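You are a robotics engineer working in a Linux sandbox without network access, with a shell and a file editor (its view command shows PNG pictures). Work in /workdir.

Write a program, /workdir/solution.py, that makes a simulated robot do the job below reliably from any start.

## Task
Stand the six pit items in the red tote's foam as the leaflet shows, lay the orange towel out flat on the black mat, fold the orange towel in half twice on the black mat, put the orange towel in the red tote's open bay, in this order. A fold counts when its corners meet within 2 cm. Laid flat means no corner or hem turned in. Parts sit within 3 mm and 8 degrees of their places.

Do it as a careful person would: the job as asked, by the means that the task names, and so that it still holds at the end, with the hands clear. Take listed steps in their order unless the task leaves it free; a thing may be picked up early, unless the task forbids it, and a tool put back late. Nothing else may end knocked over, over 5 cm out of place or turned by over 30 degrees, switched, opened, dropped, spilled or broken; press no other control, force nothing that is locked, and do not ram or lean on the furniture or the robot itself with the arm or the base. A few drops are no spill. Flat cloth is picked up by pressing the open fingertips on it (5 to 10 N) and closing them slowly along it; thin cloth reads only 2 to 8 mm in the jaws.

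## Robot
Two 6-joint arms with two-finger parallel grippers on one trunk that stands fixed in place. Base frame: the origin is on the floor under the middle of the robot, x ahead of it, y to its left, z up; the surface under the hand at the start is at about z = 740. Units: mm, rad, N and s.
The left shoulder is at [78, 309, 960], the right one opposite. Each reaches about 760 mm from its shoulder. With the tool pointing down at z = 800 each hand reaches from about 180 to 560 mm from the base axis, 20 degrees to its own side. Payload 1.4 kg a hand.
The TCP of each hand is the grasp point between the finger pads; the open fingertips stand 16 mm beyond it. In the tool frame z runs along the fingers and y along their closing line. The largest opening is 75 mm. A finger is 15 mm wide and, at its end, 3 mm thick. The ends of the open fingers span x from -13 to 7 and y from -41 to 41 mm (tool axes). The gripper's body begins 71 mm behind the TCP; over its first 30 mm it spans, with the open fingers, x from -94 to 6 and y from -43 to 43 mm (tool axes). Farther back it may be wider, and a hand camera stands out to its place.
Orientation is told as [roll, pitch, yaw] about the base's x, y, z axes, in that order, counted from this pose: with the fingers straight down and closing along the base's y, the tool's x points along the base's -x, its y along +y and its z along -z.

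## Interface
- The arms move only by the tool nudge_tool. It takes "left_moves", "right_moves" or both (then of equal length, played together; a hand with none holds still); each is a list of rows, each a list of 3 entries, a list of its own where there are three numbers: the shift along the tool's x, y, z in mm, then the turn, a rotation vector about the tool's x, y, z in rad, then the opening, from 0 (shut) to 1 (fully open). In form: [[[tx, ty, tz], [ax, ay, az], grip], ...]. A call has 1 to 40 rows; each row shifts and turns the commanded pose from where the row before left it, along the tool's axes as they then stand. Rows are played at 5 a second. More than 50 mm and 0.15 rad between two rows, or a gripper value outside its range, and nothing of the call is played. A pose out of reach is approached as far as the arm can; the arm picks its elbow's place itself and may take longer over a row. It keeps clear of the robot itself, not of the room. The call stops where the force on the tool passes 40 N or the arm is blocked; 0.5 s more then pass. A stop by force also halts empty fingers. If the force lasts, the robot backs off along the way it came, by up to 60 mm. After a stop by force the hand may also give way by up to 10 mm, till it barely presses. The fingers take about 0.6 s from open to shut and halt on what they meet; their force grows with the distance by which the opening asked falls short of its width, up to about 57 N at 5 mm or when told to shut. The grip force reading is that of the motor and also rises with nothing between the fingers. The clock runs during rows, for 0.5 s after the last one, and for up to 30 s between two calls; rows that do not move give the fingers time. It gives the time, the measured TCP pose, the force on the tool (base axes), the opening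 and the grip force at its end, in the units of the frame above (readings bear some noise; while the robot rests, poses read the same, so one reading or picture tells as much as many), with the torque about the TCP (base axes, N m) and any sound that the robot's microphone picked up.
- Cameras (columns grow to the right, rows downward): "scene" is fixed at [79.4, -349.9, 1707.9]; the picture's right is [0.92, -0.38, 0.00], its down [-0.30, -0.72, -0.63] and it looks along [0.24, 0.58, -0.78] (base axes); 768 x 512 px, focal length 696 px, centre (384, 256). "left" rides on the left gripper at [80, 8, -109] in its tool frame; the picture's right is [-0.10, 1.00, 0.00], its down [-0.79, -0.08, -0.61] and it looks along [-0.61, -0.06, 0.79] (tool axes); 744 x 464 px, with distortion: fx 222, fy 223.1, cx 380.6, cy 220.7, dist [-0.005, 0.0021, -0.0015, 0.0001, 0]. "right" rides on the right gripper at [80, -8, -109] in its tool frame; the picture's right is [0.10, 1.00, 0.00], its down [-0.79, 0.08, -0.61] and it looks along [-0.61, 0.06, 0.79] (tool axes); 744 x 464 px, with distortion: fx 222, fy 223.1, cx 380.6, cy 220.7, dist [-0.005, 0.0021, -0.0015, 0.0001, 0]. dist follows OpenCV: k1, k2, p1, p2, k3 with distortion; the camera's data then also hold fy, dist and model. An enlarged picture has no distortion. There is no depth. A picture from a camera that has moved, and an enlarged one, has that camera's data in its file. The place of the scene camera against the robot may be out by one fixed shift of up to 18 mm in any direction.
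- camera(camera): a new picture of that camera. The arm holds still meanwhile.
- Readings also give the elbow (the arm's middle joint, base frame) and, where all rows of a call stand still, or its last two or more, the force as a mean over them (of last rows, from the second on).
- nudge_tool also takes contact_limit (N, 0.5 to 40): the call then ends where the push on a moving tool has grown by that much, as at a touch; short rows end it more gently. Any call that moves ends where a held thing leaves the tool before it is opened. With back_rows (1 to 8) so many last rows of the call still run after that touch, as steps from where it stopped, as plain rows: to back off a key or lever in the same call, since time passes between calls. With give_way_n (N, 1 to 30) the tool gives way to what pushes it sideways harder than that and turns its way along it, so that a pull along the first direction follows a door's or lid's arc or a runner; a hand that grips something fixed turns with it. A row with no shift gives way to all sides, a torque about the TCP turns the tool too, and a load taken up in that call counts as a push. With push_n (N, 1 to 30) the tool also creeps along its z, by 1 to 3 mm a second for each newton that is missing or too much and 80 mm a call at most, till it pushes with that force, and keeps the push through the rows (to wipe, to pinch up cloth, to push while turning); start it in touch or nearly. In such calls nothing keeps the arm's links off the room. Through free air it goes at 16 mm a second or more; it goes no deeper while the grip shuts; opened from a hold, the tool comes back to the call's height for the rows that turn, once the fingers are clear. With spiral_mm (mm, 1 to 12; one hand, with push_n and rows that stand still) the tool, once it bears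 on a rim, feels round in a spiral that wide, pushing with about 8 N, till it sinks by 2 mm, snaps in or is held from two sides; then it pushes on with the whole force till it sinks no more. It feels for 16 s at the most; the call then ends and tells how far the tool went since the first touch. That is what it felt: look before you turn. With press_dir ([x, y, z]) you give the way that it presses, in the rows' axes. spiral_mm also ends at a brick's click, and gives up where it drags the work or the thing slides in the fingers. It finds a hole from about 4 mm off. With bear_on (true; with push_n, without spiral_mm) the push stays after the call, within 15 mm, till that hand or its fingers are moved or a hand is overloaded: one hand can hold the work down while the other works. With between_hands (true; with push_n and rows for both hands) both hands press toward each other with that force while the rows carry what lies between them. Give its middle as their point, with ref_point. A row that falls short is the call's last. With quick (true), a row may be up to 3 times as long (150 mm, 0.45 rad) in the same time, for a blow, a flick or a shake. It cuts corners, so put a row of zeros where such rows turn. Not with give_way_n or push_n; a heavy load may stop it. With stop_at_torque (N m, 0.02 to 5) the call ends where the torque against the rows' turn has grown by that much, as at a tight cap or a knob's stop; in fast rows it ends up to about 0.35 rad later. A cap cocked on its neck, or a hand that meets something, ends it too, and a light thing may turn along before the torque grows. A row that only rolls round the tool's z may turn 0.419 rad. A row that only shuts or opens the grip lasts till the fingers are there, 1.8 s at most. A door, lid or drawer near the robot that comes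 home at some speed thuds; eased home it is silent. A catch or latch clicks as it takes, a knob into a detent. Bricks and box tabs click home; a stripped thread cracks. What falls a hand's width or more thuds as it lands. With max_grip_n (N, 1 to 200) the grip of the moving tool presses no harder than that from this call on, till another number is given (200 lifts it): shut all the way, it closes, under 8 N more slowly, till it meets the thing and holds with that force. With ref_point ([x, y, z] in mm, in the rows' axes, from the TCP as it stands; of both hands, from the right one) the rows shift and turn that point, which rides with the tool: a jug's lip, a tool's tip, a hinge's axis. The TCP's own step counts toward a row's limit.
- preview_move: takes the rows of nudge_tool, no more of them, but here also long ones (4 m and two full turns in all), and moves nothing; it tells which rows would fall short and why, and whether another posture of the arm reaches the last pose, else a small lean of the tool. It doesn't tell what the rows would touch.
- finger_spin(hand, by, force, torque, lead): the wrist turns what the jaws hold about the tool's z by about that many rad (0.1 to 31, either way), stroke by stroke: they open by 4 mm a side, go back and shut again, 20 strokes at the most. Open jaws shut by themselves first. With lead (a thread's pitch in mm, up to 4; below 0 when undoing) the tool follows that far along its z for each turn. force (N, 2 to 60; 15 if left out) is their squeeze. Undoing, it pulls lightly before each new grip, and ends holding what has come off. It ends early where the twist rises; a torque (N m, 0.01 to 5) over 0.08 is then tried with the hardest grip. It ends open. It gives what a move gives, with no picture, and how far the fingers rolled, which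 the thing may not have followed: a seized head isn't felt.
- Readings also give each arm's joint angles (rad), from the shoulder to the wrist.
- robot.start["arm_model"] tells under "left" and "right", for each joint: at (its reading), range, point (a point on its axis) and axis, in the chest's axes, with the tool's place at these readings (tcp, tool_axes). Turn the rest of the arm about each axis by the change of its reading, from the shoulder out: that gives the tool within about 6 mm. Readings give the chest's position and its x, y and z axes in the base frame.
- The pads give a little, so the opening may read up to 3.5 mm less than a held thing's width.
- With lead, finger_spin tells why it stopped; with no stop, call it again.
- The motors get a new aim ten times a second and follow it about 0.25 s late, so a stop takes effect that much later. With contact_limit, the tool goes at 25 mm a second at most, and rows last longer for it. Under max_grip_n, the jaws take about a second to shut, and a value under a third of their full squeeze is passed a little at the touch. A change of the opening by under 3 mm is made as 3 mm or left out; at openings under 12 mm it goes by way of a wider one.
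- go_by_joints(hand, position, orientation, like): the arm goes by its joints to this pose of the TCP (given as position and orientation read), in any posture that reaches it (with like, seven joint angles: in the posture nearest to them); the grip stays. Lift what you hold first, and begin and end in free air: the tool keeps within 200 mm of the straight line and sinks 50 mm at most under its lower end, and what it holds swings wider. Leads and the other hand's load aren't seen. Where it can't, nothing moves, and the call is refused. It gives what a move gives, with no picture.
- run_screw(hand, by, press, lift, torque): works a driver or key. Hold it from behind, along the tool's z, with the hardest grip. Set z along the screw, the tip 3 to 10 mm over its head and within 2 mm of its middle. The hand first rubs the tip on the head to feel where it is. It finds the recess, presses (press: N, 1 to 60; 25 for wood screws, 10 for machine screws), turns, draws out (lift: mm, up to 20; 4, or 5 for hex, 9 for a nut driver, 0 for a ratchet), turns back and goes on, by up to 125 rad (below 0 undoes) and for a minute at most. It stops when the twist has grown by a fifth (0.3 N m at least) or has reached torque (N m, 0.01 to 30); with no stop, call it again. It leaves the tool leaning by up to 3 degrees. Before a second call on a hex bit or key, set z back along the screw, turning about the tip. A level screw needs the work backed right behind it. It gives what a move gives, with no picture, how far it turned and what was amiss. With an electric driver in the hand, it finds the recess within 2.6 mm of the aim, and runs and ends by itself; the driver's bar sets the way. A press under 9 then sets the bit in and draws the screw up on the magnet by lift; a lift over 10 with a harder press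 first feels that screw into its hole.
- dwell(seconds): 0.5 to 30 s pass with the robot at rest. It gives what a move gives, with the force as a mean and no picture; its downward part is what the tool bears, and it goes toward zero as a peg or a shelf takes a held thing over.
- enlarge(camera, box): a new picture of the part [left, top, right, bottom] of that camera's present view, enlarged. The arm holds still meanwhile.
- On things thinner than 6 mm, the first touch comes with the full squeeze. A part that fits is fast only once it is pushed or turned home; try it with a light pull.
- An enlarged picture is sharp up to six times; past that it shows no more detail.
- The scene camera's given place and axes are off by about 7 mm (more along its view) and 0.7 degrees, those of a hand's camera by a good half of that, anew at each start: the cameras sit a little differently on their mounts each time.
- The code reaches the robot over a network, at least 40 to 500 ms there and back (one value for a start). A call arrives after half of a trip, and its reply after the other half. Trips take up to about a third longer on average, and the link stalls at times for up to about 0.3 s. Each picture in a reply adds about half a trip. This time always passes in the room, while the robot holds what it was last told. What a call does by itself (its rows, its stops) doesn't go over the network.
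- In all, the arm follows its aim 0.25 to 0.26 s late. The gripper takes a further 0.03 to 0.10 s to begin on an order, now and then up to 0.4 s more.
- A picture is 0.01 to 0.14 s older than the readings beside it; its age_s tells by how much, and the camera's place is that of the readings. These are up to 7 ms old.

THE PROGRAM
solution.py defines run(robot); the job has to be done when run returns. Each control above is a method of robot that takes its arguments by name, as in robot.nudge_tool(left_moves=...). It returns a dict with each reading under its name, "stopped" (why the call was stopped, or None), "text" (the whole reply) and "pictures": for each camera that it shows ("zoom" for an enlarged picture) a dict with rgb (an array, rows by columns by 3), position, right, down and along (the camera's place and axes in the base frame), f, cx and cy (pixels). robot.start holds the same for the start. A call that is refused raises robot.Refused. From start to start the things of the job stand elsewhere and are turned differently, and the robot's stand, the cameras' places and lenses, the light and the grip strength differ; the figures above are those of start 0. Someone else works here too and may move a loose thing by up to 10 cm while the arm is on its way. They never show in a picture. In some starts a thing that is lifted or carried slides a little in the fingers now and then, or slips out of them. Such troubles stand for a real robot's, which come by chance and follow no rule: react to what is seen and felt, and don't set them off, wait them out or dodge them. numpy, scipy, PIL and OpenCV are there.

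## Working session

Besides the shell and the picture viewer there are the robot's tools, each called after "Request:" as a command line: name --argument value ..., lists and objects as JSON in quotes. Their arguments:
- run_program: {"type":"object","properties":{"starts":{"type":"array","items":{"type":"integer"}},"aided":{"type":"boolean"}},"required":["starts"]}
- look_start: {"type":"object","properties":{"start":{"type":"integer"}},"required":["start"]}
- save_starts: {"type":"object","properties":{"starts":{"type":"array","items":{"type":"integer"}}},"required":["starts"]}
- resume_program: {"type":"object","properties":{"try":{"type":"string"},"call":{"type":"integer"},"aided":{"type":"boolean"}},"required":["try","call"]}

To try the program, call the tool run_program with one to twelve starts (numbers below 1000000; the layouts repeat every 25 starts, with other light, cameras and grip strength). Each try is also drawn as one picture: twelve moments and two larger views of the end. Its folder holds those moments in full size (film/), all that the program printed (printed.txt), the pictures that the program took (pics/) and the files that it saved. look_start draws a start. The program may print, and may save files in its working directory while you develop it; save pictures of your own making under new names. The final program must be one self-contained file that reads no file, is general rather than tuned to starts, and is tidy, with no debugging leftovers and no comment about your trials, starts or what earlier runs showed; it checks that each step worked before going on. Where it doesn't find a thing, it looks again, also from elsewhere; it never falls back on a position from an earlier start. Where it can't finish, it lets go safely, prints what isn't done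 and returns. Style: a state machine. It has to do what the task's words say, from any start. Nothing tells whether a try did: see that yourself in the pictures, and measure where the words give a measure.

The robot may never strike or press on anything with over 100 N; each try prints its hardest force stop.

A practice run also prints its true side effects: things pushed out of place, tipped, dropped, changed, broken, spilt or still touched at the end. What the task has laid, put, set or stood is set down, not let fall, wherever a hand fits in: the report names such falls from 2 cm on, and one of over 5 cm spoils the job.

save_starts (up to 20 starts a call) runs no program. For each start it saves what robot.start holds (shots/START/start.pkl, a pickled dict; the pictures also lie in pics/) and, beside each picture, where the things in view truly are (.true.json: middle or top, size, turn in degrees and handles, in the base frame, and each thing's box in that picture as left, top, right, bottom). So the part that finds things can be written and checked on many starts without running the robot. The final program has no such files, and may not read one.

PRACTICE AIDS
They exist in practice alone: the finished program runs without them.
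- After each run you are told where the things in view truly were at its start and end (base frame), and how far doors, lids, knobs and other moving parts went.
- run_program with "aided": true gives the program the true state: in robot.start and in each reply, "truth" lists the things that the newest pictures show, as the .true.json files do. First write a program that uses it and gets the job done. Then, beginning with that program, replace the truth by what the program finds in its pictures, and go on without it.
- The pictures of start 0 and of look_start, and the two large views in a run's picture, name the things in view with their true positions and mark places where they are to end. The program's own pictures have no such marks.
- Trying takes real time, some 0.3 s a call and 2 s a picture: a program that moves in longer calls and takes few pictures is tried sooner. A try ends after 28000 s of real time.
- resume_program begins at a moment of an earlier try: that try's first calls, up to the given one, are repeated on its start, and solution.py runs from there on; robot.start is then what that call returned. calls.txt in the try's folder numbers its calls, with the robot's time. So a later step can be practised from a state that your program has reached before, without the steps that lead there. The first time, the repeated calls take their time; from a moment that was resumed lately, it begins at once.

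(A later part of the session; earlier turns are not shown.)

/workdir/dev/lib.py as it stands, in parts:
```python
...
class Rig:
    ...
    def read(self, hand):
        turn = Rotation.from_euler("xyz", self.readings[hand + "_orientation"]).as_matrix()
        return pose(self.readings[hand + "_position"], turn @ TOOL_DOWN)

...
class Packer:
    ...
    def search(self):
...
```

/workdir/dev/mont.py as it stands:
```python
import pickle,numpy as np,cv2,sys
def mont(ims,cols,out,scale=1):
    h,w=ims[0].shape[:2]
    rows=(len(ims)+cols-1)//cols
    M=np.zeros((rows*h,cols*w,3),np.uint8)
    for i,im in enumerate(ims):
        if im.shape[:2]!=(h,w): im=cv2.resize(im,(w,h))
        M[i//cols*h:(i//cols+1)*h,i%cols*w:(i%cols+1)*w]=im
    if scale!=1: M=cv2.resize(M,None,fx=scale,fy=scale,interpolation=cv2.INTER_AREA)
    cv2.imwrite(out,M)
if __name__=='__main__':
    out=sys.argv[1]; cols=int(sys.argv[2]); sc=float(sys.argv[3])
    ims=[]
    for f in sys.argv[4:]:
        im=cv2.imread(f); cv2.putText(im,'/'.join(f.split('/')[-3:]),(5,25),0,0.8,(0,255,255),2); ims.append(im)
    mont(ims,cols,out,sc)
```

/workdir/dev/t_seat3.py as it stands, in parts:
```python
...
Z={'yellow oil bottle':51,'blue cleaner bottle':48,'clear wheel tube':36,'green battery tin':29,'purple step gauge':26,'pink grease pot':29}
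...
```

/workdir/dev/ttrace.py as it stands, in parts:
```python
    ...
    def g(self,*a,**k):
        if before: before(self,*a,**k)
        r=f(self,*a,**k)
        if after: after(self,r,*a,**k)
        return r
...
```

```bash
cd /workdir; cat src/40_items.py | sed -n '1,60p;200,444p'
```

```text
# ---------------------------------------------------------------- standing the items in the foam

ITEM_GRIP_N = 35
PICK_PLAY, RELEASE_PLAY = 16.0, 8.0
TOTE_ROOM_X, TOTE_ROOM_Y = 30.0, 26.0      # how far the tote can slide before it meets the leaflet or the mat


def grasps_of(item):
    """Tool poses in the item's frame, as [like turn of the item, kind of grasp], with each kind's width and cost."""
    kinds = []
    for azimuth in np.arange(0, 2 * np.pi / item.symmetry - 0.01, np.pi / 2):
        width = 2 * (item.half[0] if item.round else abs(turn_about(2, azimuth)[:2, 1] @ item.half))
        for lean, back in itertools.product(np.radians(np.arange(-180, 180, 7.5)), (0, 9)):
            if width < FULL_OPENING - 10:
                tool = pose([0, -9 * (item.symmetry == 1), item.grip_height], tool_turn(azimuth, lean))
                kinds.append((tool @ pose([0, 0, -back]), round(width), back / 15 + width / 100))
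    tools, widths, costs = map(np.array, zip(*kinds))
    return flat_pose(0, 0, np.arange(item.symmetry) * 2 * np.pi / item.symmetry)[:, None] @ tools, widths, costs


def block_of(item, frame):
    if frame[2, 2] > 0.95:
        return Block(frame, item.half, item.height)
    points = carry(frame, item.points)
    middle, sides, degrees = cv2.minAreaRect(np.float32(points[:, :2]))
    return Block(flat_pose(*middle, np.radians(degrees)), (sides[0] / 2, sides[1] / 2), points[:, 2].max())


def like_turn(item, frame, wanted):
    """Among the poses in which the item looks as in this one, the one turned most like the wanted pose."""
    count = 360 if item.round else item.symmetry
    frames = frame @ flat_pose(0, 0, np.arange(count) * 2 * np.pi / count)
    return frames[np.sum(frames[:, :3, :3] * wanted[:3, :3], (1, 2)).argmax()]


def leaning_poses(item, seat):
    """Poses in which the item leans on the rim of its pocket."""
    pivot = pose([0, 0, FOAM_TOP - POCKET_FLOOR])
    turns = from_rotvec(np.vstack([at_height(tilt * ring(8), 0.0) for tilt in (0.25, 0.55, 0.85)]))
    frames = seat @ pivot @ pose(np.zeros(3), turns) @ inverse(pivot)
    return shifted(frames, np.outer(POCKET_FLOOR - carry(frames, item.points)[..., 2].min(1), UP))


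@dataclass
class Transfer:
    """One pick and place; the grasp is the tool's pose in the item's frame."""
    hand: str
    grasp: np.ndarray
    width: float
    start: np.ndarray
    end: np.ndarray
    into_pocket: bool


class Packer:
    """States that stand the six items in the foam; each state gives the next one."""

    def __init__(self, rig):
        self.rig = rig
        self.poses = {}
            raise StepFailed(f"the {item.name} is not seated")
        self.setbacks[item.name] += 0.6
        return self.choose

    def draw_tote_out(self):
        self.drag_tote(shifted(self.tote_home, self.tote_shift()), lift=6)
        self.cramped, self.drawn_out = [], True
        return self.choose

    def finish(self):
        rig = self.rig
        hand = self.view_pocket(rig.calibration.tote @ flat_pose(*FOAM_MIDDLE, 0, FOAM_TOP))
        seated = [self.check_seat(hand, ITEMS[name]) for name in sorted(rig.filled)]
        return self.slide_tote_back if all(seated) else self.choose

    def slide_tote_back(self):
        shift = (self.rig.calibration.tote - self.tote_home)[:3, 3]
        if self.drawn_out and length(shift) > 45 and self.setbacks["tote"] < 3:
            self.setbacks["tote"] += 1
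            self.drag_tote(shifted(self.tote_home, [TOTE_ROOM_X, TOTE_ROOM_Y / 2, 0]), lift=0)
        return None

    def recover(self):
        """Sets down what is still held, lets go and rises."""
        rig = self.rig
        if self.item is not None:
            self.setbacks[self.item.name] += 1
        for hand in HANDS:
            if rig.holds(hand) and self.transfer.into_pocket:
                return self.put_aside
            rig.let_go(hand)
        return self.choose if self.tote_home is not None else self.begin

    def put_aside(self):
        rig, transfer = self.rig, self.transfer
        transfer.into_pocket = False
        rig.lift(transfer.hand, 20)
        frames = self.relay_poses(replace(self.item, symmetry=1), False)
        costs = rig.pose_costs(transfer.hand, frames @ transfer.grasp, transfer.width + PICK_PLAY)
        transfer.end = frames[(costs + frames[:, 1, 3] / 500).argmin()]
        return self.carry_over

    def note(self, item, frame):
        self.poses[item.name] = frame
        self.rig.blocks[item.name] = block_of(item, frame)

    def forget(self, item):
        self.poses.pop(item.name, None)
        self.rig.blocks.pop(item.name, None)
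        self.rig.filled.discard(item.name)

    def survey(self, pictures, least, but=None):
        """Notes the waiting items that the pictures show in a new place."""
        for name, item in ITEMS.items():
            if name not in self.rig.filled and item is not but:
                sure, frame = max((find_item(picture, item, self.rig.calibration.tote) for picture in pictures),
                                  key=lambda match: match[0])
                if sure > least and (name not in self.poses or self.rig.blocks[name].across(frame[:3, 3]) > 0):
                    self.note(item, frame)

    def examine(self, hand, item, frame):
        """Finds the item anew in an enlarged picture of its place; tells whether it is there."""
        if length((frame - self.rig.pocket(item))[:2, 3]) < 20 and carry(frame, item.points)[:, 2].min() < FOAM_TOP - 4:
            self.check_seat(hand, item)
            return item.name in self.poses
        picture = self.rig.look(hand, carry(frame, item.points), margin=25)
        sure, found = find_item(picture, item, self.rig.calibration.tote, tipped=True, expected=frame)
        self.forget(item)
        if sure > 0.45 or sure > 0.35 and length((found - frame)[:3, 3]) < 6:
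            self.note(item, found)
        return item.name in self.poses

    def view_pocket(self, pocket):
        rig, hand = self.rig, self.rig.nearest_hand(pocket[:3, 3])
        rig.go(hand, rig.viewpoint(hand, pocket[:3, 3], self.chance.uniform(200, 280)), opening=FULL_OPENING)
        rig.look(hand)
        return hand

    def check_seat(self, hand, item):
        """Whether the item stands upright and fully down in its pocket, as far as it is in sight. If it leans there,
        its pose is noted, so that it is taken anew."""
        rig = self.rig
        picture = rig.look(hand, carry(rig.pocket(item), item.points), margin=25)
        seat = rig.pocket(item)
        for other in map(ITEMS.get, rig.filled):
            if length(rig.pocket(other)[:2, 3] - picture.eye[:2]) < length(seat[:2, 3] - picture.eye[:2]):
                picture.hide_hull(carry(rig.pocket(other), other.points), 1)
        sunk = item.sunk(seat)
        coloured = not item.hues or match_colour(picture, likeness(picture, item.hues), sunk, seat, 2)[0] > 0.06
        hidden = picture.shows(picture.project(carry(seat, sunk.points))).mean() < 0.4
        frame, upright = fit_item(picture, sunk, seat, np.diag(np.square([0.02, 0.02, 0.02, 0.6, 0.6, 1.5])))
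        fit, least = upright, max(1.2 * upright.share, 0.75)
        for guess in leaning_poses(item, seat) if least < 1 and not hidden else ():
            trial_frame, trial = fit_item(picture, item.sunk(guess), guess, np.diag(np.square([0.12, 0.12, 0.05, 2.5, 2.5, 2.5])))
            if trial.share > max(least, fit.share) and trial.matched > max(1.15 * upright.matched, 30):
                frame, fit = trial_frame, trial
        down = length((frame - seat) @ [0, 0, item.height / 2, 1]) < 4.4 and frame[2, 2] > np.cos(np.radians(11))
        seated = coloured and fit.share > 0.45 and down or hidden and item.name in rig.filled
        self.forget(item)
        if seated:
            self.note(item, seat)
            rig.filled.add(item.name)
        elif fit is not upright:
            self.note(item, frame)
        return seated

    def grasp_costs(self, hand, frames, play):
        """For each pose of the item and kind of grasp: what it costs, and with which like turn."""
        grasps, widths, extra = grasps_of(self.item)
        tools = frames[:, None, None] @ grasps
        costs = np.zeros(tools.shape[:-2]) + extra
        for width in set(widths):
            costs[..., widths == width] += self.rig.pose_costs(hand, tools[:, :, widths == width], width + play,
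                                                               (self.item.name,))
        return costs.min(1), costs.argmin(1)

    def relay_poses(self, item, tipped, barred=None):
        """Poses on free parts of the mat where the item can be set down and taken anew."""
        spots = at_height(np.array(list(itertools.product(np.arange(-135, 136, 30), np.arange(-200, 201, 40)))), 10.0)
        room = self.rig.distance(spots, (item.name, "table"))
        if barred is not None:
            room = np.minimum(room, barred.across(spots))
        frames = []
        for rest, span in item.resting_poses(tipped):
            free = spots[room >= min(length(carry(rest, item.points)[:, :2]).max() + 15, room.max())]
            for spot in self.chance.permutation(free)[:10 if tipped else 24]:
                frames += [flat_pose(*spot[:2], yaw) @ rest for yaw in np.arange(0, span - 0.1, np.pi / 6)]
        return np.array(frames)

    def plan(self, barred):
        """The first transfer of the cheapest chain that ends in the pocket, or else off the barred area."""
        item, start = self.item, self.poses[self.item.name]
        grasps, widths, _ = grasps_of(item)
        stops = [(start[None], PICK_PLAY), (self.rig.pocket(item)[None], RELEASE_PLAY)]
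        for enough in (2.5, NEVER / 2):
            frames = np.concatenate([part for part, _ in stops])
            costs, turns = np.stack([np.concatenate([self.grasp_costs(hand, *stop) for stop in stops], 1)
                                     for hand in HANDS], 2)
            costs += min(0.3 * int(self.setbacks[item.name]), 1.5) * self.chance.random(costs.shape)
            costs[1] += 2 * np.arccos(-grasps[0, :, 2, 2]) ** 2
            to_go = np.where(np.arange(len(frames)) == 1, 0.0, NEVER)
            for _ in range(3):
                to_go[2:] = (costs[2:] + (costs + to_go[:, None, None]).min(0)).min((1, 2)) + 1.0
            if barred is not None:
                to_go[1], to_go[2:] = NEVER, length(frames[2:, :3, 3] - start[:3, 3]) / 300
            total = costs[0] + costs + to_go[:, None, None]
            end, hand, kind = np.unravel_index(total.argmin(), total.shape)
            if total.min() < enough:
                taken, put = (grasps[int(turns[i, hand, kind]), kind] for i in (0, end))
                return Transfer(HANDS[hand], taken, widths[kind], start, frames[end] @ put @ inverse(taken), end == 1)
            stops.append((self.relay_poses(item, start[2, 2] < 0.9, barred), PICK_PLAY))
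        if self.rig.obstacles()["trunk"].across(carry(self.rig.pocket(item), item.points)).min() < 10:
            self.cramped = [item]
        if self.setbacks[item.name] >= 2:
            del self.poses[item.name]
        raise StepFailed(f"no grasp takes the {item.name} to its pocket")

    def hold(self, grasp):
        self.transfer.grasp = grasp
        self.rig.load[self.transfer.hand] = carry(inverse(grasp), self.item.points[::4])

    def check_hold(self):
        if self.rig.width(self.transfer.hand) < self.transfer.width - 8:
            raise StepFailed(f"the {self.item.name} slipped")

    def look_in_hand(self):
        """Measures how the item sits between the fingers; tells whether the camera also made out where it is."""
        rig, item, hand = self.rig, self.item, self.transfer.hand
        self.check_hold()
        locked = rig.look(hand).locked
        points = carry(rig.tool(hand) @ inverse(self.transfer.grasp), item.points[item.points[:, 2] < 53])
        picture = rig.look(hand, np.vstack([points, points - 15 * UP]), margin=22)
        tool = rig.tool(hand)
        axes = np.kron(np.eye(2), tool[:3, :3])

        def refit(frame, slid):
            doubt = [0.012, 0.05 * slid, 0.012, 2 * slid, 0.7, 2 * slid]
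            return fit_item(picture, item, frame, axes @ np.diag(np.square(doubt)) @ axes.T)

        believed = tool @ inverse(self.transfer.grasp)
        (frame, fit), (slid_frame, slid_fit) = refit(believed, 1), refit(refit(believed, 4)[0], 1)
        if slid_fit.matched > 1.1 * fit.matched and slid_fit.share > fit.share:
            frame, fit = slid_frame, slid_fit
        if fit.share > 0.4:
            self.hold(inverse(frame) @ tool)
        return locked or picture.locked

    def end_tool(self, above=0.0):
        end = self.transfer.end
        if self.transfer.into_pocket:
            end = like_turn(self.item, self.rig.pocket(self.item), end)
        return shifted(end @ self.transfer.grasp, above * UP)

    def height_left(self):
        return (self.rig.tool(self.transfer.hand) - self.end_tool())[2, 3]

    def tote_shift(self):
        """The least shift of the tote that brings the cramped pockets out from under the robot's shoulder plate."""
        shifts = np.array([(0, 0, 0)] + [(TOTE_ROOM_X, y, 0) for y in range(-30, 160, 2)], float)
        points = np.vstack([carry(self.tote_home @ flat_pose(*item.middle, 0), item.points) for item in self.cramped])
        room = self.rig.obstacles()["trunk"].across(points + shifts[:, None]).min(1)
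        return shifts[np.argmax(np.minimum(room, 10) - 0.02 * length(shifts) - 8 * (length(shifts) > 45))]

    def swept_by_tote(self):
        """The area that has to be free for drawing the tote out; None if it can stay where it is."""
        if not self.cramped or not (self.drawn_out or self.tote_shift().any()):
            return None
        return Block(shifted(self.tote_home, self.tote_shift()), tuple(TOTE_HALF + 18), RIM_TOP)

    def drag_tote(self, goal, lift):
        """Slides the tote to a pose by a grip on its rim, which is lifted a little to get it onto the mat."""
        rig = self.rig
        grasps = np.array([pose([x, TOTE_HALF[1] - 1.5, RIM_TOP], tool_turn(azimuth, lean))
                           for x in range(-30, 100, 15) for azimuth in (0, np.pi) for lean in (-0.25, 0, 0.25, 0.5)])
        costs = np.array([rig.pose_costs(hand, np.array([rig.calibration.tote, goal])[:, None] @ grasps, 26, ("rim",))
                          for hand in HANDS]).sum(1) + abs(grasps[:, 0, 3] + 15) / 100
        side, best = np.unravel_index(costs.argmin(), costs.shape)
        if costs.min() >= NEVER:
            raise StepFailed("no hand reaches the tote's rim")
        hand = HANDS[side]
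        rig.go(hand, shifted(rig.calibration.tote @ grasps[best], 40 * UP), opening=26)
        rig.look(hand)
        tool = rig.calibration.tote @ grasps[best]
        rig.settle(hand, shifted(tool, 28 * UP), within=3, tries=3)
        if rig.lower(hand, tool):
            raise StepFailed("the fingers met something on their way down to the rim")
        rig.settle(hand, tool, within=1.5, tries=3)
        rig.grip(hand, 0, rows=3, max_grip_n=ITEM_GRIP_N)
        grasp = inverse(rig.calibration.tote) @ rig.tool(hand)
        rig.shift(hand, 2.7 * lift * UP, speed=6)
        for height in (lift, 0):
            blocked = rig.lower(hand, shifted(goal @ grasp, height * UP), limit=20)
            if not blocked:
                rig.settle(hand, shifted(goal @ grasp, height * UP), within=2.5, tries=1)
            tote = rig.tool(hand) @ inverse(grasp)
            rig.calibration.move_tote([*tote[:2, 3], heading(tote[:, 0])])
            rig.look(hand)
            grasp = inverse(shifted(rig.calibration.tote, tote[2, 3] * UP)) @ rig.tool(hand)
            if blocked:
                break
        rig.let_go(hand)
        rig.calibration.loosen("tote", [3, 3, 0.02])
        rig.look(hand)
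        if length((rig.calibration.tote - goal)[:2, 3]) > 9:
            raise StepFailed("the tote did not follow")
```

```bash
cd /workdir; grep -n -A32 "STATE insert purple" runs/084_start115/log.txt | grep -v "fix " | cut -c1-230 | head -40; grep "check_seat purple" runs/084_start115/log.txt | cut -c1-200 | tail -12
```

```text
139:STATE insert purple step gauge (array([ -85., -343.,   57.]), -89.0, 1) call 57 real 155
140-  [58] nudge_tool lx3 p[296.2, -150.7, 810.5] F[-2.5, 4.4, -0.6] w13.8 g32.3  t=100.5 real=2.0  
141-  [59] nudge_tool lx2 p[295.2, -152.5, 809.9] F[-2.4, 5.4, -0.5] w13.8 g32.5  t=101.6 real=1.0  
142-  [60] camera camera=left t=None real=1.7  
144-  [61] enlarge camera=left box=[222, 61, 536, 257] t=None real=1.5  ['2.36 times; it has an f, cx and cy of its own']
146-     refit purple step gauge 45 0.83 [-0.1  -0.15  0.05] [ 0.04 -0.07 -0.17] mid [ -88.95 -347.6    45.87] tilt 0.07 (array([ -89., -347.,   46.]), -90.0, 1)
147-     refit purple step gauge 37 0.67 [-7.07 -0.04  0.21] [0.14 1.18 2.63] mid [ -88.85 -346.35   48.67] tilt 6.93 (array([ -89., -347.,   46.]), -90.0, 1)
148-     refit purple step gauge 38 0.69 [-0.    0.01  0.08] [0.04 0.   0.01] mid [ -88.81 -346.35   48.68] tilt 6.93 (array([ -89., -347.,   46.]), -90.0, 1)
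149-  [62] nudge_tool lx2 p[296.0, -156.3, 808.6] F[-0.2, -0.5, 0.3] w13.8 g32.7  t=103.4 real=1.7  
150-  [63] nudge_tool lx2 p[293.6, -152.3, 798.4] F[1.7, -2.1, -0.3] w13.8 g32.1  t=104.4 real=1.3  
151-  [64] nudge_tool lx2 p[294.1, -152.1, 803.9] F[-1.8, 2.3, -1.2] w13.8 g32.4  t=105.5 real=1.8  
152-  [65] nudge_tool lx2 p[293.7, -152.4, 805.2] F[-2.0, 3.8, -1.4] w13.8 g31.4  t=106.5 real=1.2  
153-  [66] nudge_tool lx2 p[294.4, -153.1, 806.7] F[-2.0, 3.6, -0.9] w13.8 g32.6  t=107.5 real=1.4  
154-  [67] nudge_tool lx8 p[297.5, -157.7, 802.5] F[1.1, -1.4, 1.4] w13.8 g32.0 contact_limit=8 t=110.1 real=3.3 stopped in row 8 (left hand): the force on the tool changed by as much as was asked; the commanded pose now lies on t
155-  [68] nudge_tool lx7 p[297.6, -157.6, 802.5] F[-0.3, -1.9, 0.2] w13.8 g31.7 contact_limit=6 t=111.7 real=2.6 stopped in row 5 (left hand): the force on the tool changed by as much as was asked; the commanded pose now lies on 
156-  [69] nudge_tool lx2 p[295.4, -153.0, 810.9] F[-2.3, 2.8, -2.6] w13.8 g32.0  t=112.7 real=1.3  
157-  [70] nudge_tool lx2 p[295.4, -152.6, 823.1] F[-0.5, -0.1, -2.3] w13.8 g32.2  t=113.8 real=1.4  
158-  [71] nudge_tool lx3 p[296.3, -156.3, 817.4] F[2.0, -3.9, -0.3] w13.8 g32.2  t=115.0 real=1.6  
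159-  [72] nudge_tool lx2 p[293.5, -151.5, 806.5] F[2.4, -4.8, -1.1] w13.8 g32.2  t=116.1 real=1.3  
160-  [73] nudge_tool lx2 p[293.8, -151.4, 808.1] F[-0.5, 0.6, -2.3] w13.8 g32.2  t=117.1 real=1.6  
161-  [74] nudge_tool lx2 p[295.3, -154.3, 813.1] F[0.5, 1.6, -2.0] w13.8 g32.4  t=118.1 real=1.5  
162-  [75] nudge_tool lx2 p[295.2, -153.9, 811.0] F[2.7, -4.4, -1.4] w13.8 g32.0  t=119.2 real=1.3  
163-  [76] camera camera=left t=None real=1.4  
165-  [77] enlarge camera=left box=[222, 61, 536, 257] t=None real=1.3  ['2.36 times; it has an f, cx and cy of its own']
167-     refit purple step gauge 51 0.93 [ 0.63 -0.05 -0.03] [0.08 0.2  0.43] mid [ -89.17 -348.85   46.69] tilt 0.42 (array([ -90., -349.,   47.]), -90.0, 1)
168-     refit purple step gauge 49 0.89 [-3.85 -0.05  0.12] [0.15 1.   2.48] mid [ -89.1  -348.05   48.74] tilt 4.09 (array([ -90., -349.,   47.]), -90.0, 1)
169-     refit purple step gauge 49 0.89 [ 0.   -0.06  0.06] [0.03 0.01 0.01] mid [ -89.07 -348.04   48.75] tilt 4.09 (array([ -90., -349.,   47.]), -90.0, 1)
170-  [78] nudge_tool lx2 p[294.9, -152.9, 805.8] F[1.5, -4.0, -0.5] w13.8 g32.3  t=121.0 real=1.7  
171-  [79] nudge_tool lx2 p[294.8, -151.9, 803.6] F[4.2, -6.3, -1.6] w13.8 g32.2  t=122.0 real=1.8  
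     check_seat purple step gauge 51 0.82 [ 1.79 -6.07  2.79] [-0.44  1.27 -1.2 ] mid [ -90.09 -349.16   44.07] tilt 30.42 (array([ -89., -353.,   32.]), -89.0, 9)
     check_seat purple step gauge 39 0.72 [-4.1  14.73 -2.49] [0.69 1.95 1.57] mid [ -89.88 -348.86   43.26] tilt 27.46 (array([ -89., -353.,   32.]), -89.0, 9)
     check_seat purple step gauge 47 0.62 [-5.11 19.24  1.79] [ 2.59  0.49 -0.52] mid [ -88.37 -351.25   27.51] tilt 13.04 (array([ -89., -353.,   32.]), -89.0, 9)
     check_seat purple step gauge 43 0.58 [-10.24  16.34   5.13] [ 1.08 -0.76 -1.06] mid [ -89.5  -353.42   40.63] tilt 13.81 (array([ -89., -353.,   32.]), -89.0, 9)
     check_seat purple step gauge 34 0.46 [-8.99 -6.17  2.79] [-0.9  -1.58 -0.5 ] mid [ -90.56 -355.19   51.12] tilt 39.91 (array([ -89., -353.,   32.]), -89.0, 9)
     check_seat purple step gauge 33 0.38 [ 0.15 -5.72  5.7 ] [ 3.54 -0.76  1.63] mid [ -84.78 -353.82   48.1 ] tilt 44.7 (array([ -89., -353.,   32.]), -89.0, 9)
     check_seat purple step gauge 58 0.67 [-1.45 -8.1   0.13] [ 3.76  0.24 -3.39] mid [ -84.01 -351.5    23.44] tilt 40.62 (array([ -89., -353.,   32.]), -89.0, 9)
     check_seat purple step gauge 27 0.4 [  2.19 -23.05   2.22] [ 0.8   1.05 -0.03] mid [ -87.53 -349.36   46.44] tilt 33.79 (array([ -89., -353.,   32.]), -89.0, 9)
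     check_seat purple step gauge 36 0.69 [ 1.59 -6.31  2.47] [-0.96 -3.08 -1.45] mid [ -90.61 -352.94   50.17] tilt 47.56 (array([ -89., -353.,   32.]), -89.0, 9)
     check_seat purple step gauge 31 0.47 [ 4.44  9.3  -0.59] [7.86 1.68 1.07] mid [ -83.12 -348.73   47.54] tilt 39.13 (array([ -89., -353.,   32.]), -89.0, 9)
     check_seat purple step gauge 57 0.69 [-0.32 -1.85 -0.17] [ 9.46  0.29 -0.17] mid [ -82.07 -351.45   26.66] tilt 50.55 (array([ -89., -353.,   32.]), -89.0, 9)
     check_seat purple step gauge 34 0.4 [12.81 -2.75 -3.52] [ 5.62 -1.97  1.03] mid [ -85.36 -355.03   47.51] tilt 59.81 (array([ -89., -353.,   32.]), -89.0, 9)
```

```bash
cd /workdir; sed -n '/    def carry_over/,/    def draw_tote_out/p' src/40_items.py; sed -n 171,330p runs/084_start115/log.txt | sed '/STATE choose/,$d' | grep -v "fix \|camera\|enlarge\|refit\|lx[23] " | cut -c1-200 | awk '/check_seat/{if(c++)next}1' | head -30; grep -A3 "enlarge" runs/084_start115/log.txt | grep -A1 "fix " | grep "check_seat purple" | cut -c1-200; grep -B2 "check_seat purple" runs/084_start115/log.txt | grep enlarge | cut -c1-40
```

```text
    def carry_over(self):
        """Takes the item over its place, and again if that turns out to be elsewhere or is not made out."""
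        rig, hand = self.rig, self.transfer.hand
        for _ in range(3):
            self.check_hold()
            goal = self.end_tool(32 if self.transfer.into_pocket else 18)
            rig.make_way(hand, goal)
            rig.glide(hand, goal)
            if not self.look_in_hand() and self.transfer.into_pocket:
                rig.look("scene")
                rig.lift(hand, 40)
                rig.look(hand)
            elif length((self.end_tool() - goal)[:2, 3]) < 12:
                break
        return self.insert if self.transfer.into_pocket else self.set_down

    def insert(self):
        rig, hand = self.rig, self.transfer.hand
        depth = FOAM_TOP - POCKET_FLOOR
        for attempt in range(4):
            if rig.pose_costs(hand, self.end_tool(4)[None], rig.width(hand))[0] >= NEVER:
                raise StepFailed(f"the {self.item.name} sits badly in the fingers")
            rig.settle(hand, self.end_tool(depth + 7), within=1.5)
            self.look_in_hand()
            rig.settle(hand, self.end_tool(depth + 2), within=0.6)
            rig.shift(hand, -24 * UP, speed=3, contact_limit=8)
            if self.height_left() > 3.5:
                rig.shift(hand, -20 * UP, speed=3, contact_limit=6)
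            if 3.5 < self.height_left() < (NEVER if attempt else 7):
                rig.play({hand: [rig.aim[hand]] * 2}, push_n=8, spiral_mm=4, press_dir=(-rig.tool(hand)[2, :3]).tolist())
            self.check_hold()
            if self.height_left() < 7:
                return self.release
            rig.lift(hand, 22)
            rig.calibration.loosen("tote", [1, 1, 0.005])
        raise StepFailed(f"the {self.item.name} does not go into its pocket")

    def set_down(self):
        self.rig.settle(self.transfer.hand, self.end_tool(6), within=2, tries=3)
        self.rig.shift(self.transfer.hand, -14 * UP, speed=3, contact_limit=6)
        return self.release

    def release(self):
        rig, item, transfer, hand = self.rig, self.item, self.transfer, self.transfer.hand
        plays = [play for play in (24, 16, 12) if rig.clearance(hand, rig.joints(hand), ("table", "foam", "rim"),
                                                                transfer.width + play) > 2]
        rig.grip(hand, transfer.width + max(plays, default=RELEASE_PLAY), rows=3)
        rig.load[hand] = None
        rig.lift(hand, item.height + 15)
        rig.calibration.loosen("tote", [0.7, 0.7, 0.004])
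        self.note(item, transfer.end)
        if transfer.into_pocket:
            rig.filled.add(item.name)
        self.survey([rig.look(hand)], 0.68, but=item)
        if transfer.into_pocket and not self.check_seat(hand, item):
            raise StepFailed(f"the {item.name} is not seated")
        self.setbacks[item.name] += 0.6
        return self.choose

    def draw_tote_out(self):
  [83] nudge_tool lx8 p[297.0, -156.0, 801.9] F[3.0, -5.2, 1.4] w13.8 g32.3 contact_limit=8 t=127.6 real=4.0 stopped in row 8 (left hand): the force on the tool changed by as much as was asked; the co
  [84] nudge_tool lx7 p[297.2, -155.7, 801.8] F[-0.3, 0.5, 0.3] w13.8 g32.2 contact_limit=6 t=129.2 real=2.6 stopped in row 4 (left hand): the force on the tool changed by as much as was asked; the co
STATE release purple step gauge (array([ -88., -356.,   33.]), -90.0, 10) call 85 real 231
  [87] nudge_tool lx4 p[287.6, -126.3, 799.4] F[-1.3, 1.9, -1.0] w37.7 g0.1  t=149.7 real=1.3  
     check_seat purple step gauge 52 0.73 [-0.55  0.39 -0.58] [ 0.2   0.44 -0.26] mid [ -88.99 -347.76   26.24] tilt 0.67 (array([ -90., -353.,   33.]), -90.0, 9)
     check_seat purple step gauge 52 0.73 [-0.55  0.39 -0.58] [ 0.2   0.44 -0.26] mid [ -88.99 -347.76   26.24] tilt 0.67 (array([ -90., -353.,   33.]), -90.0, 9)
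     check_seat purple step gauge 56 0.78 [-1.1  -2.12  1.96] [ 1.55  0.21 -1.6 ] mid [ -88.1  -351.52   24.9 ] tilt 2.39 (array([ -89., -353.,   32.]), -89.0, 9)
  [90] enlarge camera=left box=[263, 84,
  [261] enlarge camera=right box=[303, 1
```

```bash
cd /workdir/dev; cat t_seat3.py; sed -n '/^def fit_item/,/^def /p' ../src/35_finding.py; sed -n '/^class Item/,/^def /p' ../src/35_finding.py ../src/25_station.py | head -90; for n in 90 261; do sed -n "/\[$n\] enlarge/,/\[$((n+1))\]/p" ../runs/084_start115/log.txt | grep "check_seat purple" | awk '$6>0.72' | cut -c35-140; echo; done
```

```text
import re,glob,numpy as np
num=lambda s:np.array([float(x) for x in re.findall(r'-?\d+\.?\d*',s)])
Z={'yellow oil bottle':51,'blue cleaner bottle':48,'clear wheel tube':36,'green battery tin':29,'purple step gauge':26,'pink grease pot':29}
n=0
for f in sorted(glob.glob('../runs/0[78]*/log.txt')):
    groups=[];last=False
    for i,l in enumerate(open(f)):
        m=re.match(r'\s+check_seat ([a-z ]+) (\d+) ([\d.]+) \[(.*?)\] \[(.*?)\] mid \[(.*?)\] tilt ([\d.]+) \(array\(\[(.*?)\]\), (.*?), (\d+)\)',l)
        if m:
            if not last: groups.append([])
            groups[-1].append((m[1],int(m[2]),float(m[3]),num(m[4]),num(m[5]),num(m[6]),float(m[7]),num(m[8]),int(m[10]),i))
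        last=bool(m)
    for g in groups:
        n+=1
        name,mt,sh,rot,ch,mid,tilt,tr,tt,i=g[0]
        ok=abs(tr[2]-Z[name])<2 and tt<3
        seat=mid-ch
        least=max(1.2*sh,0.75)
        c=[x for x in g[1:] if x[2]>least and x[1]>30]
        b=max(c,key=lambda x:x[2]) if c else None
        if not ok or b: print(f[8:-8],i,name,'TRUE_OK' if ok else f'BAD z{tr[2]-Z[name]} t{tt}',mt,sh,'dz',ch[2],'|',*(() if not b else (b[1],b[2],'d',(b[5]-seat).round(1),np.linalg.norm(b[5]-seat).round(1),'tilt',b[6])))
print(n)
def fit_item(picture, item, frame, cov):
    """The item's pose refined on its outline; cov is the doubt of a twist about its middle."""
    middle = frame @ pose([0, 0, item.height / 2])

    def moved(change):
        return twisted(middle, change) @ pose([0, 0, -item.height / 2])

    def edges_at(change):
        points, normals = silhouette(picture, item, moved(change))
        noise = max(1.0, 0.3 * picture.focal[0] / length(middle[:3, 3] - picture.eye))
        return [Edges(lambda d: picture.project(carry(moved(d), points)), normals,
                      lambda *where: any_step(picture, *where), noise)]

    fit = fit_edges(edges_at, cov)
    return moved(fit.change), fit


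def colour_spots(picture, colour, z, size):
class Item:
    """An item as convex parts about the middle of its foot, turned as it stands in its pocket."""
    name: str
    hues: tuple         # degrees, then the least saturation; empty for white
    coloured: list
    dark: list
    grip_height: float
    symmetry: int       # how many turns about its axis leave it alike
    labels: tuple = ()  # patches of its colour on the dark parts

    def __post_init__(self):
        self.middle, self.half = POCKETS[self.name]
        self.points = np.vstack(self.coloured + self.dark)
        self.height = self.points[:, 2].max()
        self.round = len(self.half) == 1

    def sunk(self, frame):
        """What shows of the item above the foam when it has this pose in its pocket."""
        def depths(part):
            return np.maximum(FOAM_TOP - carry(frame, part)[:, 2:], 0) / frame[2, 2]

        coloured, dark = ([part + depths(part) * UP for part in parts if not depths(part).all()]
                          for parts in (self.coloured, self.dark))
        return replace(self, coloured=coloured, dark=dark)

    def resting_poses(self, tipped):
        """Its poses on a level surface at the origin, upright first, with the span of distinct yaws."""
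        quarter = np.pi / 2
        turns = [np.eye(3), turn_about(1, quarter)]
        turns += [turn_about(1, -quarter)] if self.symmetry == 1 else []
        turns += [turn_about(0, quarter)] if self.symmetry == 2 else []
        turns += [turn_about(1, np.pi)] if self.labels else []
        poses = []
        for turn in turns if tipped else turns[:1]:
            points = self.points @ turn.T
            low, high = points.min(0), points.max(0)
            span = 2 * np.pi / (self.symmetry if abs(turn[2, 2]) > 0.5 else 1)
            poses.append((pose(-at_height((low + high) / 2, low[2]), turn), span))
        return poses


ITEMS = {item.name: item for item in [
    Item("pink grease pot", (292, 337, 0.3), [turned((14, 0), (14, 26))], [turned((14, 26), (14, 35))], 30, 24,
         (turned((8, 35)),)),
    Item("purple step gauge", (245, 290, 0.35),
         [boxed((7, 18), 0, 29, -22)] + [boxed((7, 5.5), 0, 26 - 3 * i, 1.5 + 11 * i) for i in range(4)], [], 31, 1),
    Item("blue cleaner bottle", (195, 230, 0.6), [turned((10.5, 0.4), (10.5, 45), (7, 51))],
         [turned((7, 51), (7, 59)), turned((3.9, 59), (1.6, 72))], 44, 24),
    Item("yellow oil bottle", (35, 66, 0.5), [turned((13, 0.4), (13, 51), (9.3, 56))],
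         [turned((7, 56.5), (7, 65)), turned((3.9, 65), (1.6, 78))], 49, 24),
    Item("green battery tin", (120, 185, 0.35),
         [boxed((15.7, 27.7), 0, 26, rounding=4.4), boxed((16, 28), 26, 34, rounding=4.4)], [], 32, 2),
    Item("clear wheel tube", (), [turned((16, 0), (16, 5)), turned((16, 43), (16, 48))],
         [turned((12.8, 5), (12.8, 43))], 42, 24)]}


def likeness(picture, hues):
52 0.73 [-0.55  0.39 -0.58] [ 0.2   0.44 -0.26] mid [ -88.99 -347.76   26.24] tilt 0.67 (array([ -90., -35
68 0.85 [-20.34   0.24  -0.21] [ 0.37 -3.6  -2.54] mid [ -88.82 -352.42   33.4 ] tilt 6.03 (array([ -90., 
59 0.82 [-10.17  -7.75   0.24] [-0.77 -1.43 -0.41] mid [ -89.53 -350.07   33.84] tilt 2.43 (array([ -90., 
55 0.8 [ -9.09 -12.02   0.42] [-0.63 -1.31  0.87] mid [ -89.21 -349.51   28.65] tilt 9.4 (array([ -90., -3
68 0.84 [-3.82 -9.18  0.59] [-0.47  0.55 -0.38] mid [ -89.22 -347.21   33.87] tilt 14.0 (array([ -90., -35
59 0.81 [-6.82 13.35 -0.85] [ 1.19 -0.01  2.46] mid [ -88.62 -348.21   30.24] tilt 6.86 (array([ -90., -35
67 0.87 [-13.75   8.86  -0.36] [ 1.07 -2.29 -1.51] mid [ -88.56 -350.93   32.74] tilt 3.79 (array([ -90., 

56 0.78 [-1.1  -2.12  1.96] [ 1.55  0.21 -1.6 ] mid [ -88.1  -351.52   24.9 ] tilt 2.39 (array([ -89., -35
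56 0.73 [-10.28  -8.86   1.13] [-0.47 -2.72 -0.2 ] mid [ -89.69 -354.89   34.05] tilt 1.36 (array([ -89., 
66 0.88 [ -6.64 -11.09   1.27] [-0.32 -0.9  -0.92] mid [ -89.36 -352.63   26.86] tilt 7.44 (array([ -89., 
51 0.86 [ 0.71 -2.81  1.34] [ 0.31 -2.12 -0.69] mid [ -89.35 -353.23   35.25] tilt 13.93 (array([ -89., -3
61 0.84 [-6.95 13.99  0.24] [ 1.27 -1.62  1.37] mid [ -89.   -353.35   29.15] tilt 6.87 (array([ -89., -35
51 0.82 [ 1.79 -6.07  2.79] [-0.44  1.27 -1.2 ] mid [ -90.09 -349.16   44.07] tilt 30.42 (array([ -89., -3
```

```bash
cd /workdir/dev; python3 - <<'E'
s=open('t_seat3.py').read()
s=s[:s.index("        least=max")]+'''        c=[x for x in g[1:] if x[2]>max(0.75,sh) and x[1]>30]
        b=max(c,key=lambda x:x[2]*x[1]) if c else None
        ratio=b[1]*b[2]/max(mt*sh,1) if b else 0
        away=b and (np.linalg.norm(b[5]-seat)>4.4 or b[6]>11)
        if not ok and tt<20 or away and ratio>1.15: print('%.2f'%ratio,f[8:-8],i,name[-6:],'TRUE_OK' if ok else f'BAD z{tr[2]-Z[name]} t{tt}',mt,sh,'|',*(() if not b else (b[1],b[2],np.linalg.norm(b[5]-seat).round(1),'tilt',b[6])))
print(n)
'''
open('t_seat4.py','w').write(s)
E
python3 t_seat4.py | sort -n | cut -c1-130 | head -40
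cat > t_left.py <<'E'
from off import *
import re
# per insertion: number of attempts, spirals
import collections
C=collections.defaultdict(list)
for f in sorted(glob.glob('../runs/08[34]*/log.txt')):
    for m in re.finditer(r'STATE insert (\w+ \w+ \w+)(.*?)STATE (\w+)',open(f).read(),re.S):
        C[m[1]].append(f"{m[2].count('contact_limit=8')}{'s'*m[2].count('spiral_mm')}")
for k,v in C.items(): print(k,*v)
E
python3 t_left.py
```

```text
0.00 074_start31 296  gauge BAD z2.0 t1 54 0.93 |
0.00 074_start31 348 bottle BAD z2.0 t1 50 0.81 |
0.00 074_start31 399 bottle BAD z2.0 t1 56 0.78 |
0.00 074_start31 534 bottle BAD z2.0 t1 58 0.92 |
0.00 074_start31 546  gauge BAD z2.0 t1 56 0.72 |
0.00 074_start31 549 bottle BAD z2.0 t1 57 0.8 |
0.00 074_start38 208  gauge BAD z-12.0 t0 59 0.66 |
0.00 074_start38 260 bottle BAD z2.0 t1 52 0.84 |
0.00 074_start38 311 bottle BAD z2.0 t1 61 0.8 |
0.00 074_start38 456 bottle BAD z2.0 t1 59 0.89 |
0.00 074_start38 468  gauge BAD z-12.0 t0 62 0.83 |
0.00 074_start38 471 bottle BAD z2.0 t1 46 0.9 |
0.00 075_start50 211 bottle BAD z-14.0 t0 15 0.23 |
0.00 075_start56 269  gauge BAD z2.0 t1 72 0.96 |
0.00 075_start56 322 bottle BAD z2.0 t1 55 0.8 |
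0.00 075_start56 375 bottle BAD z2.0 t1 53 0.72 |
0.00 075_start56 454 ry tin BAD z7.0 t14 60 0.76 |
0.00 075_start56 512 bottle BAD z2.0 t1 48 0.79 |
0.00 075_start56 518 ry tin BAD z7.0 t14 39 0.59 |
0.00 075_start56 524  gauge BAD z2.0 t1 57 0.76 |
0.00 075_start56 527 bottle BAD z2.0 t1 63 0.84 |
0.00 075_start56 694 bottle BAD z2.0 t1 42 0.67 |
0.00 075_start56 700 ry tin BAD z7.0 t14 64 0.63 |
0.00 075_start56 703  gauge BAD z2.0 t1 75 0.95 |
0.00 075_start56 706 bottle BAD z2.0 t1 52 0.73 |
0.00 075_start63 230  gauge BAD z2.0 t1 52 0.96 |
0.00 075_start63 281 bottle BAD z2.0 t1 51 0.82 |
0.00 075_start63 336 bottle BAD z2.0 t1 56 0.77 |
0.00 075_start63 476 bottle BAD z2.0 t1 47 0.71 |
0.00 075_start63 488  gauge BAD z2.0 t1 63 0.88 |
0.00 075_start63 491 bottle BAD z2.0 t1 40 0.78 |
0.00 075_start65 438 bottle BAD z3.0 t17 29 0.44 |
0.00 075_start65 461 bottle BAD z3.0 t17 32 0.51 |
0.00 075_start65 469 bottle BAD z3.0 t17 26 0.38 |
0.00 075_start65 492 bottle BAD z3.0 t17 42 0.58 |
0.00 075_start65 500 bottle BAD z3.0 t17 28 0.42 |
0.00 075_start65 523 bottle BAD z3.0 t17 28 0.43 |
0.00 075_start65 597 bottle BAD z3.0 t17 27 0.42 |
0.00 078_start56 28 bottle BAD z2.0 t1 51 0.85 |
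0.00 078_start56 408 bottle BAD z2.0 t1 45 0.71 |
pink grease pot 1 1 2 1 1 1 1 1 1 1 1 1 1 1 1 1 1s 1 1 1 1 1s 1 1
purple step gauge 1 1 1 2 1 2 1 1 1 1 1 1 1 1 1 1 1 1 1 1 1 2s 1 1s
blue cleaner bottle 1 1 1 1 1 1 1 1 1 2 1 2 1 3s 1 1 1 1 1 1 1 2 2s 2
yellow oil bottle 1 1 1 1 1 1 3s 1 1 1 1 1 1 1 1 1 1 1 1 1 1 1 1 1
green battery tin 1 1 1 1 1 2 1 1 1 1 1 1 1 2 1 1 1 2 1 1 1 1 1 1
clear wheel tube 1 1 1 1 1 1 2 1 1 1 1 1 1 1 1 1 1 1 1 1 1 3ss 2 1
```

```bash
cd /workdir/dev; python3 t_seat4.py | sort -n | grep -v "^0.00\|z2.0 t1 " | cut -c1-130 | head -40; for f in ../runs/08[34]*/log.txt; do grep -A1 spiral_mm $f | cut -c1-420 | sed 's/press_dir=\[[^]]*\]//' ; done | cut -c1-330 | head -24
```

```text
1.33 084_start115 572  gauge BAD z6.0 t9 56 0.78 | 66 0.88 1.0 tilt 7.44
1.45 083_start106 613 ry tin TRUE_OK 34 0.79 | 41 0.95 6.2 tilt 6.46
1.54 084_start115 185  gauge BAD z7.0 t9 52 0.73 | 67 0.87 6.8 tilt 3.79
1.56 084_start106 587 ry tin TRUE_OK 35 0.74 | 45 0.9 9.6 tilt 44.76
1.56 084_start115 542 ry tin TRUE_OK 63 0.78 | 89 0.86 6.3 tilt 0.67
1.60 084_start109 702 ry tin TRUE_OK 56 0.76 | 81 0.84 8.6 tilt 22.61
1.62 083_start121 138  gauge BAD z7.0 t9 62 0.76 | 77 0.99 7.2 tilt 7.09
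1.74 083_start121 516  gauge BAD z7.0 t9 52 0.68 | 70 0.88 8.8 tilt 6.96
1.98 078_start56 438 ry tin TRUE_OK 39 0.81 | 71 0.88 6.2 tilt 23.43
2.26 084_start109 622 ry tin TRUE_OK 40 0.69 | 75 0.83 8.8 tilt 38.34
2.29 078_start56 334 ry tin BAD z6.0 t14 49 0.64 | 74 0.97 5.5 tilt 9.4
3.19 078_start56 34 ry tin BAD z7.0 t14 44 0.53 | 80 0.93 6.3 tilt 13.49
11.97 078_start56 61 se pot BAD z5.0 t49 19 0.26 | 73 0.81 7.5 tilt 47.62
17.17 078_start56 100 se pot BAD z5.0 t49 14 0.23 | 57 0.97 9.0 tilt 47.69
697
  [162] nudge_tool lx2 p[404.1, -157.7, 818.1] F[1.6, -1.3, 10.6] w24.8 g28.2 push_n=8 spiral_mm=4  t=230.5 real=16.7  ['the left tool went since the first touch: [0.1, -0.2, -0.2]']
  [163] nudge_tool lx2 p[398.7, -149.3, 813.3] F[-4.0, 6.0, -0.1] w24.8 g27.9  t=231.5 real=1.7  
  [108] nudge_tool lx2 p[312.0, -196.7, 810.6] F[-3.0, 4.2, 8.9] w19.8 g28.3 push_n=8 spiral_mm=4  t=152.5 real=25.0  ['the left tool went since the first touch: [0.2, 0.0, 0.5]']
  [109] nudge_tool lx2 p[306.2, -184.9, 808.7] F[-2.0, 2.8, 1.6] w19.8 g28.6  t=153.4 real=1.6  
  [38] nudge_tool rx2 p[348.3, -288.0, 779.8] F[2.7, -2.0, 11.6] w26.9 g29.4 push_n=8 spiral_mm=4  t=71.0 real=21.8  ['the right tool went since the first touch: [0.0, 0.0, -0.4]']
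STATE release pink grease pot (array([ -88., -450.,   32.]), -136.0, 2) call 38 real 127
  [35] nudge_tool rx2 p[298.9, -237.2, 781.5] F[1.7, 0.5, 10.5] w27.2 g31.2 push_n=8 spiral_mm=4  t=62.8 real=23.3  ['the right tool went since the first touch: [0.3, 0.3, 0.3]']
STATE release pink grease pot (array([ -87., -450.,   34.]), -147.0, 2) call 35 real 100
--
  [85] nudge_tool lx2 p[297.2, -155.9, 796.0] F[-1.7, -1.2, 8.7] w13.8 g32.1 push_n=8 spiral_mm=4  t=146.6 real=27.1  ['the left tool went since the first touch: [-0.1, -1.0, -3.3]']
STATE release purple step gauge (array([ -88., -356.,   33.]), -90.0, 10) call 85 real 231
--
  [233] nudge_tool lx2 p[256.4, -194.7, 812.2] F[-0.9, 1.1, 11.1] w30.8 g29.6 push_n=8 spiral_mm=4  t=363.3 real=24.6  ['the left tool went since the first touch: [0.1, 0.2, -0.5]']
  [234] nudge_tool lx2 p[253.7, -187.7, 809.9] F[-3.3, 5.6, 0.8] w30.8 g29.6  t=364.3 real=2.2  
--
  [248] nudge_tool lx2 p[255.9, -191.9, 801.8] F[0.2, -2.1, 10.6] w30.8 g29.2 push_n=8 spiral_mm=4  t=396.5 real=27.7  ['the left tool went since the first touch: [0.2, -0.1, 0.1]']
STATE release clear wheel tube (array([-131., -399.,   36.]), -100.0, 1) call 248 real 598
  [130] nudge_tool rx2 p[145.4, -465.3, 797.1] F[0.9, -0.4, 0.2] w20.0 g31.0 push_n=8 spiral_mm=4  t=171.6 real=5.4 stopped in row 2 (right hand): it sank and bears again, or is held from two sides; the commanded pose is now the measured one ['the right tool went since the first touch: [-1.1, 3.2, -11.1]', 'stopped in row 2 (rig
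STATE release blue cleaner bottle (array([-102.5, -378.3,   49. ]), -38.0, 2) call 130 real 284
  [69] nudge_tool rx2 p[402.2, -168.8, 788.0] F[-2.1, 0.7, 9.7] w13.7 g31.7 push_n=8 spiral_mm=4  t=121.3 real=24.2  ['the right tool went since the first touch: [-0.1, 1.0, -0.8]']
STATE release purple step gauge (array([ -87., -359.,   30.]), -89.0, 5) call 69 real 188
```

```bash
cd /workdir/dev; cat > t_left.py <<'E'
from off import *
import re
for f in sorted(glob.glob('../runs/08[134]*/log.txt')):
    for m in re.finditer(r'STATE insert (\w+ \w+ \w+)(.*?)STATE (\w+)',open(f).read(),re.S):
        if m[2].count('contact_limit=8')<2: continue
        out=[];last=None
        for l in m[2].split('\n'):
            p=re.search(r' p(\[.*?\])',l)
            if not p: continue
            p=np.array(eval(p[1]))
            if 'contact_limit=8' in l: out+=[last[:2],'+',(p-last).round(1),'|']
            last=p
        print(f[8:-8],m[1][-6:],*out)
E
python3 t_left.py | sed 's/  */ /g'
```

```text
081_start76 bottle [ 304.8 -192.6] + [-0.3 0.3 -3.5] | [ 304.8 -190.9] + [ 0.7 -2.1 -1.3] |
081_start81 gauge [ 317.1 -149. ] + [ 0.2 -0.6 -2.4] | [ 317.8 -150.3] + [ -0.1 0.2 -12.5] |
081_start81 l tube [ 264.5 -145.8] + [ 0.8 -1.8 -1.3] | [ 265.5 -146.5] + [-0.7 -1.8 2.1] |
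081_start90 ry tin [ 252.4 -256.9] + [ 0.6 -0.1 -3.4] | [ 250.7 -255.1] + [ 0.4 -0.1 -14. ] |
081_start96 bottle [ 350.4 -149.6] + [-0.4 0.2 -3.7] | [ 351.8 -151.1] + [ 0.1 0.5 -7.5] |
081_start96 l tube [ 352. -210.3] + [ 0.2 1.6 -2.2] | [ 354.3 -212.3] + [ 3.5 -8.3 -5.2] | [ 344. -193.5] + [ 0.2 -1.2 -10.2] |
083_start104 se pot [301.1 -36.4] + [ 0.3 -0.9 -1.5] | [302. -35.6] + [ -0.2 -0.4 -12.9] |
083_start106 gauge [ 317.9 -138.3] + [-0.2 -2. -3.4] | [ 318.7 -136.8] + [ 0.7 -1.8 -15.2] |
083_start109 gauge [ 316.1 -154. ] + [ 0.1 -1.7 -6.4] | [ 314.7 -152.2] + [-0.3 0. -4. ] |
083_start109 ry tin [ 209.8 -195.2] + [ 2. 2.1 -3.4] | [ 209.4 -194.9] + [ 0.6 0.4 -15.9] |
083_start112 bottle [ 403.5 -154. ] + [ 2.2 -3.5 -1.1] | [ 406.2 -156.7] + [ 0.4 -0.2 -8.7] | [ 402.3 -152.2] + [ -0.2 -0.8 -10. ] |
083_start112 l tube [ 408.7 -243.7] + [ 3.6 0.8 -1.7] | [ 407.7 -244. ] + [ -0.3 1. -13.4] |
083_start115 bottle [ 255.7 -139.7] + [ 0.2 -0.1 -1.5] | [ 255.1 -139.7] + [ 1. -0.6 -12.1] |
083_start121 bottle [ 349.5 -143.4] + [ 0.4 0.1 -5.2] | [ 348.9 -142.5] + [ 0.2 -0.5 -15.3] |
084_start102 bottle [ 307. -190.1] + [ 0. 1. -5.] | [ 308.8 -191.4] + [ 0.8 -2.7 -5. ] | [ 305.2 -186.3] + [ 1.3 -2.8 -14.2] |
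084_start102 ry tin [ 306.9 -299.8] + [ 1.3 -0.2 -3. ] | [ 305.5 -300.4] + [ 0.8 0. -14.2] |
084_start109 ry tin [ 204.7 -196.3] + [ 3.4 2.2 -2.9] | [ 205.3 -195.6] + [ 0.3 0.1 -15.2] |
084_start115 gauge [ 294.4 -153.1] + [ 3.1 -4.6 -4.2] | [ 295.5 -152.8] + [ 1.5 -3.2 -2.7] |
084_start115 bottle [ 251.4 -135.9] + [ 1.6 -2. -2.7] | [ 251.4 -135. ] + [ 0.2 0.2 -13.8] |
084_start115 l tube [ 254.8 -190.4] + [ 0.8 -1.1 -0.5] | [ 255.2 -194. ] + [ 0.3 -0.5 -5.6] | [ 254.1 -192.4] + [-0.3 1.5 -4. ] |
084_start120 bottle [ 145.8 -466.9] + [ 0.9 -2. -1.9] | [ 146.6 -467.6] + [ 0.8 -1.2 -2.2] |
084_start120 l tube [ 125.9 -482.6] + [-0.4 0.1 -5. ] | [ 126.4 -481.6] + [ 0.8 -1.3 -4.4] |
084_start121 bottle [ 349.2 -145.8] + [ 0.5 0.6 -4.2] | [ 350.8 -144.7] + [-1.2 0. -7.9] |
```

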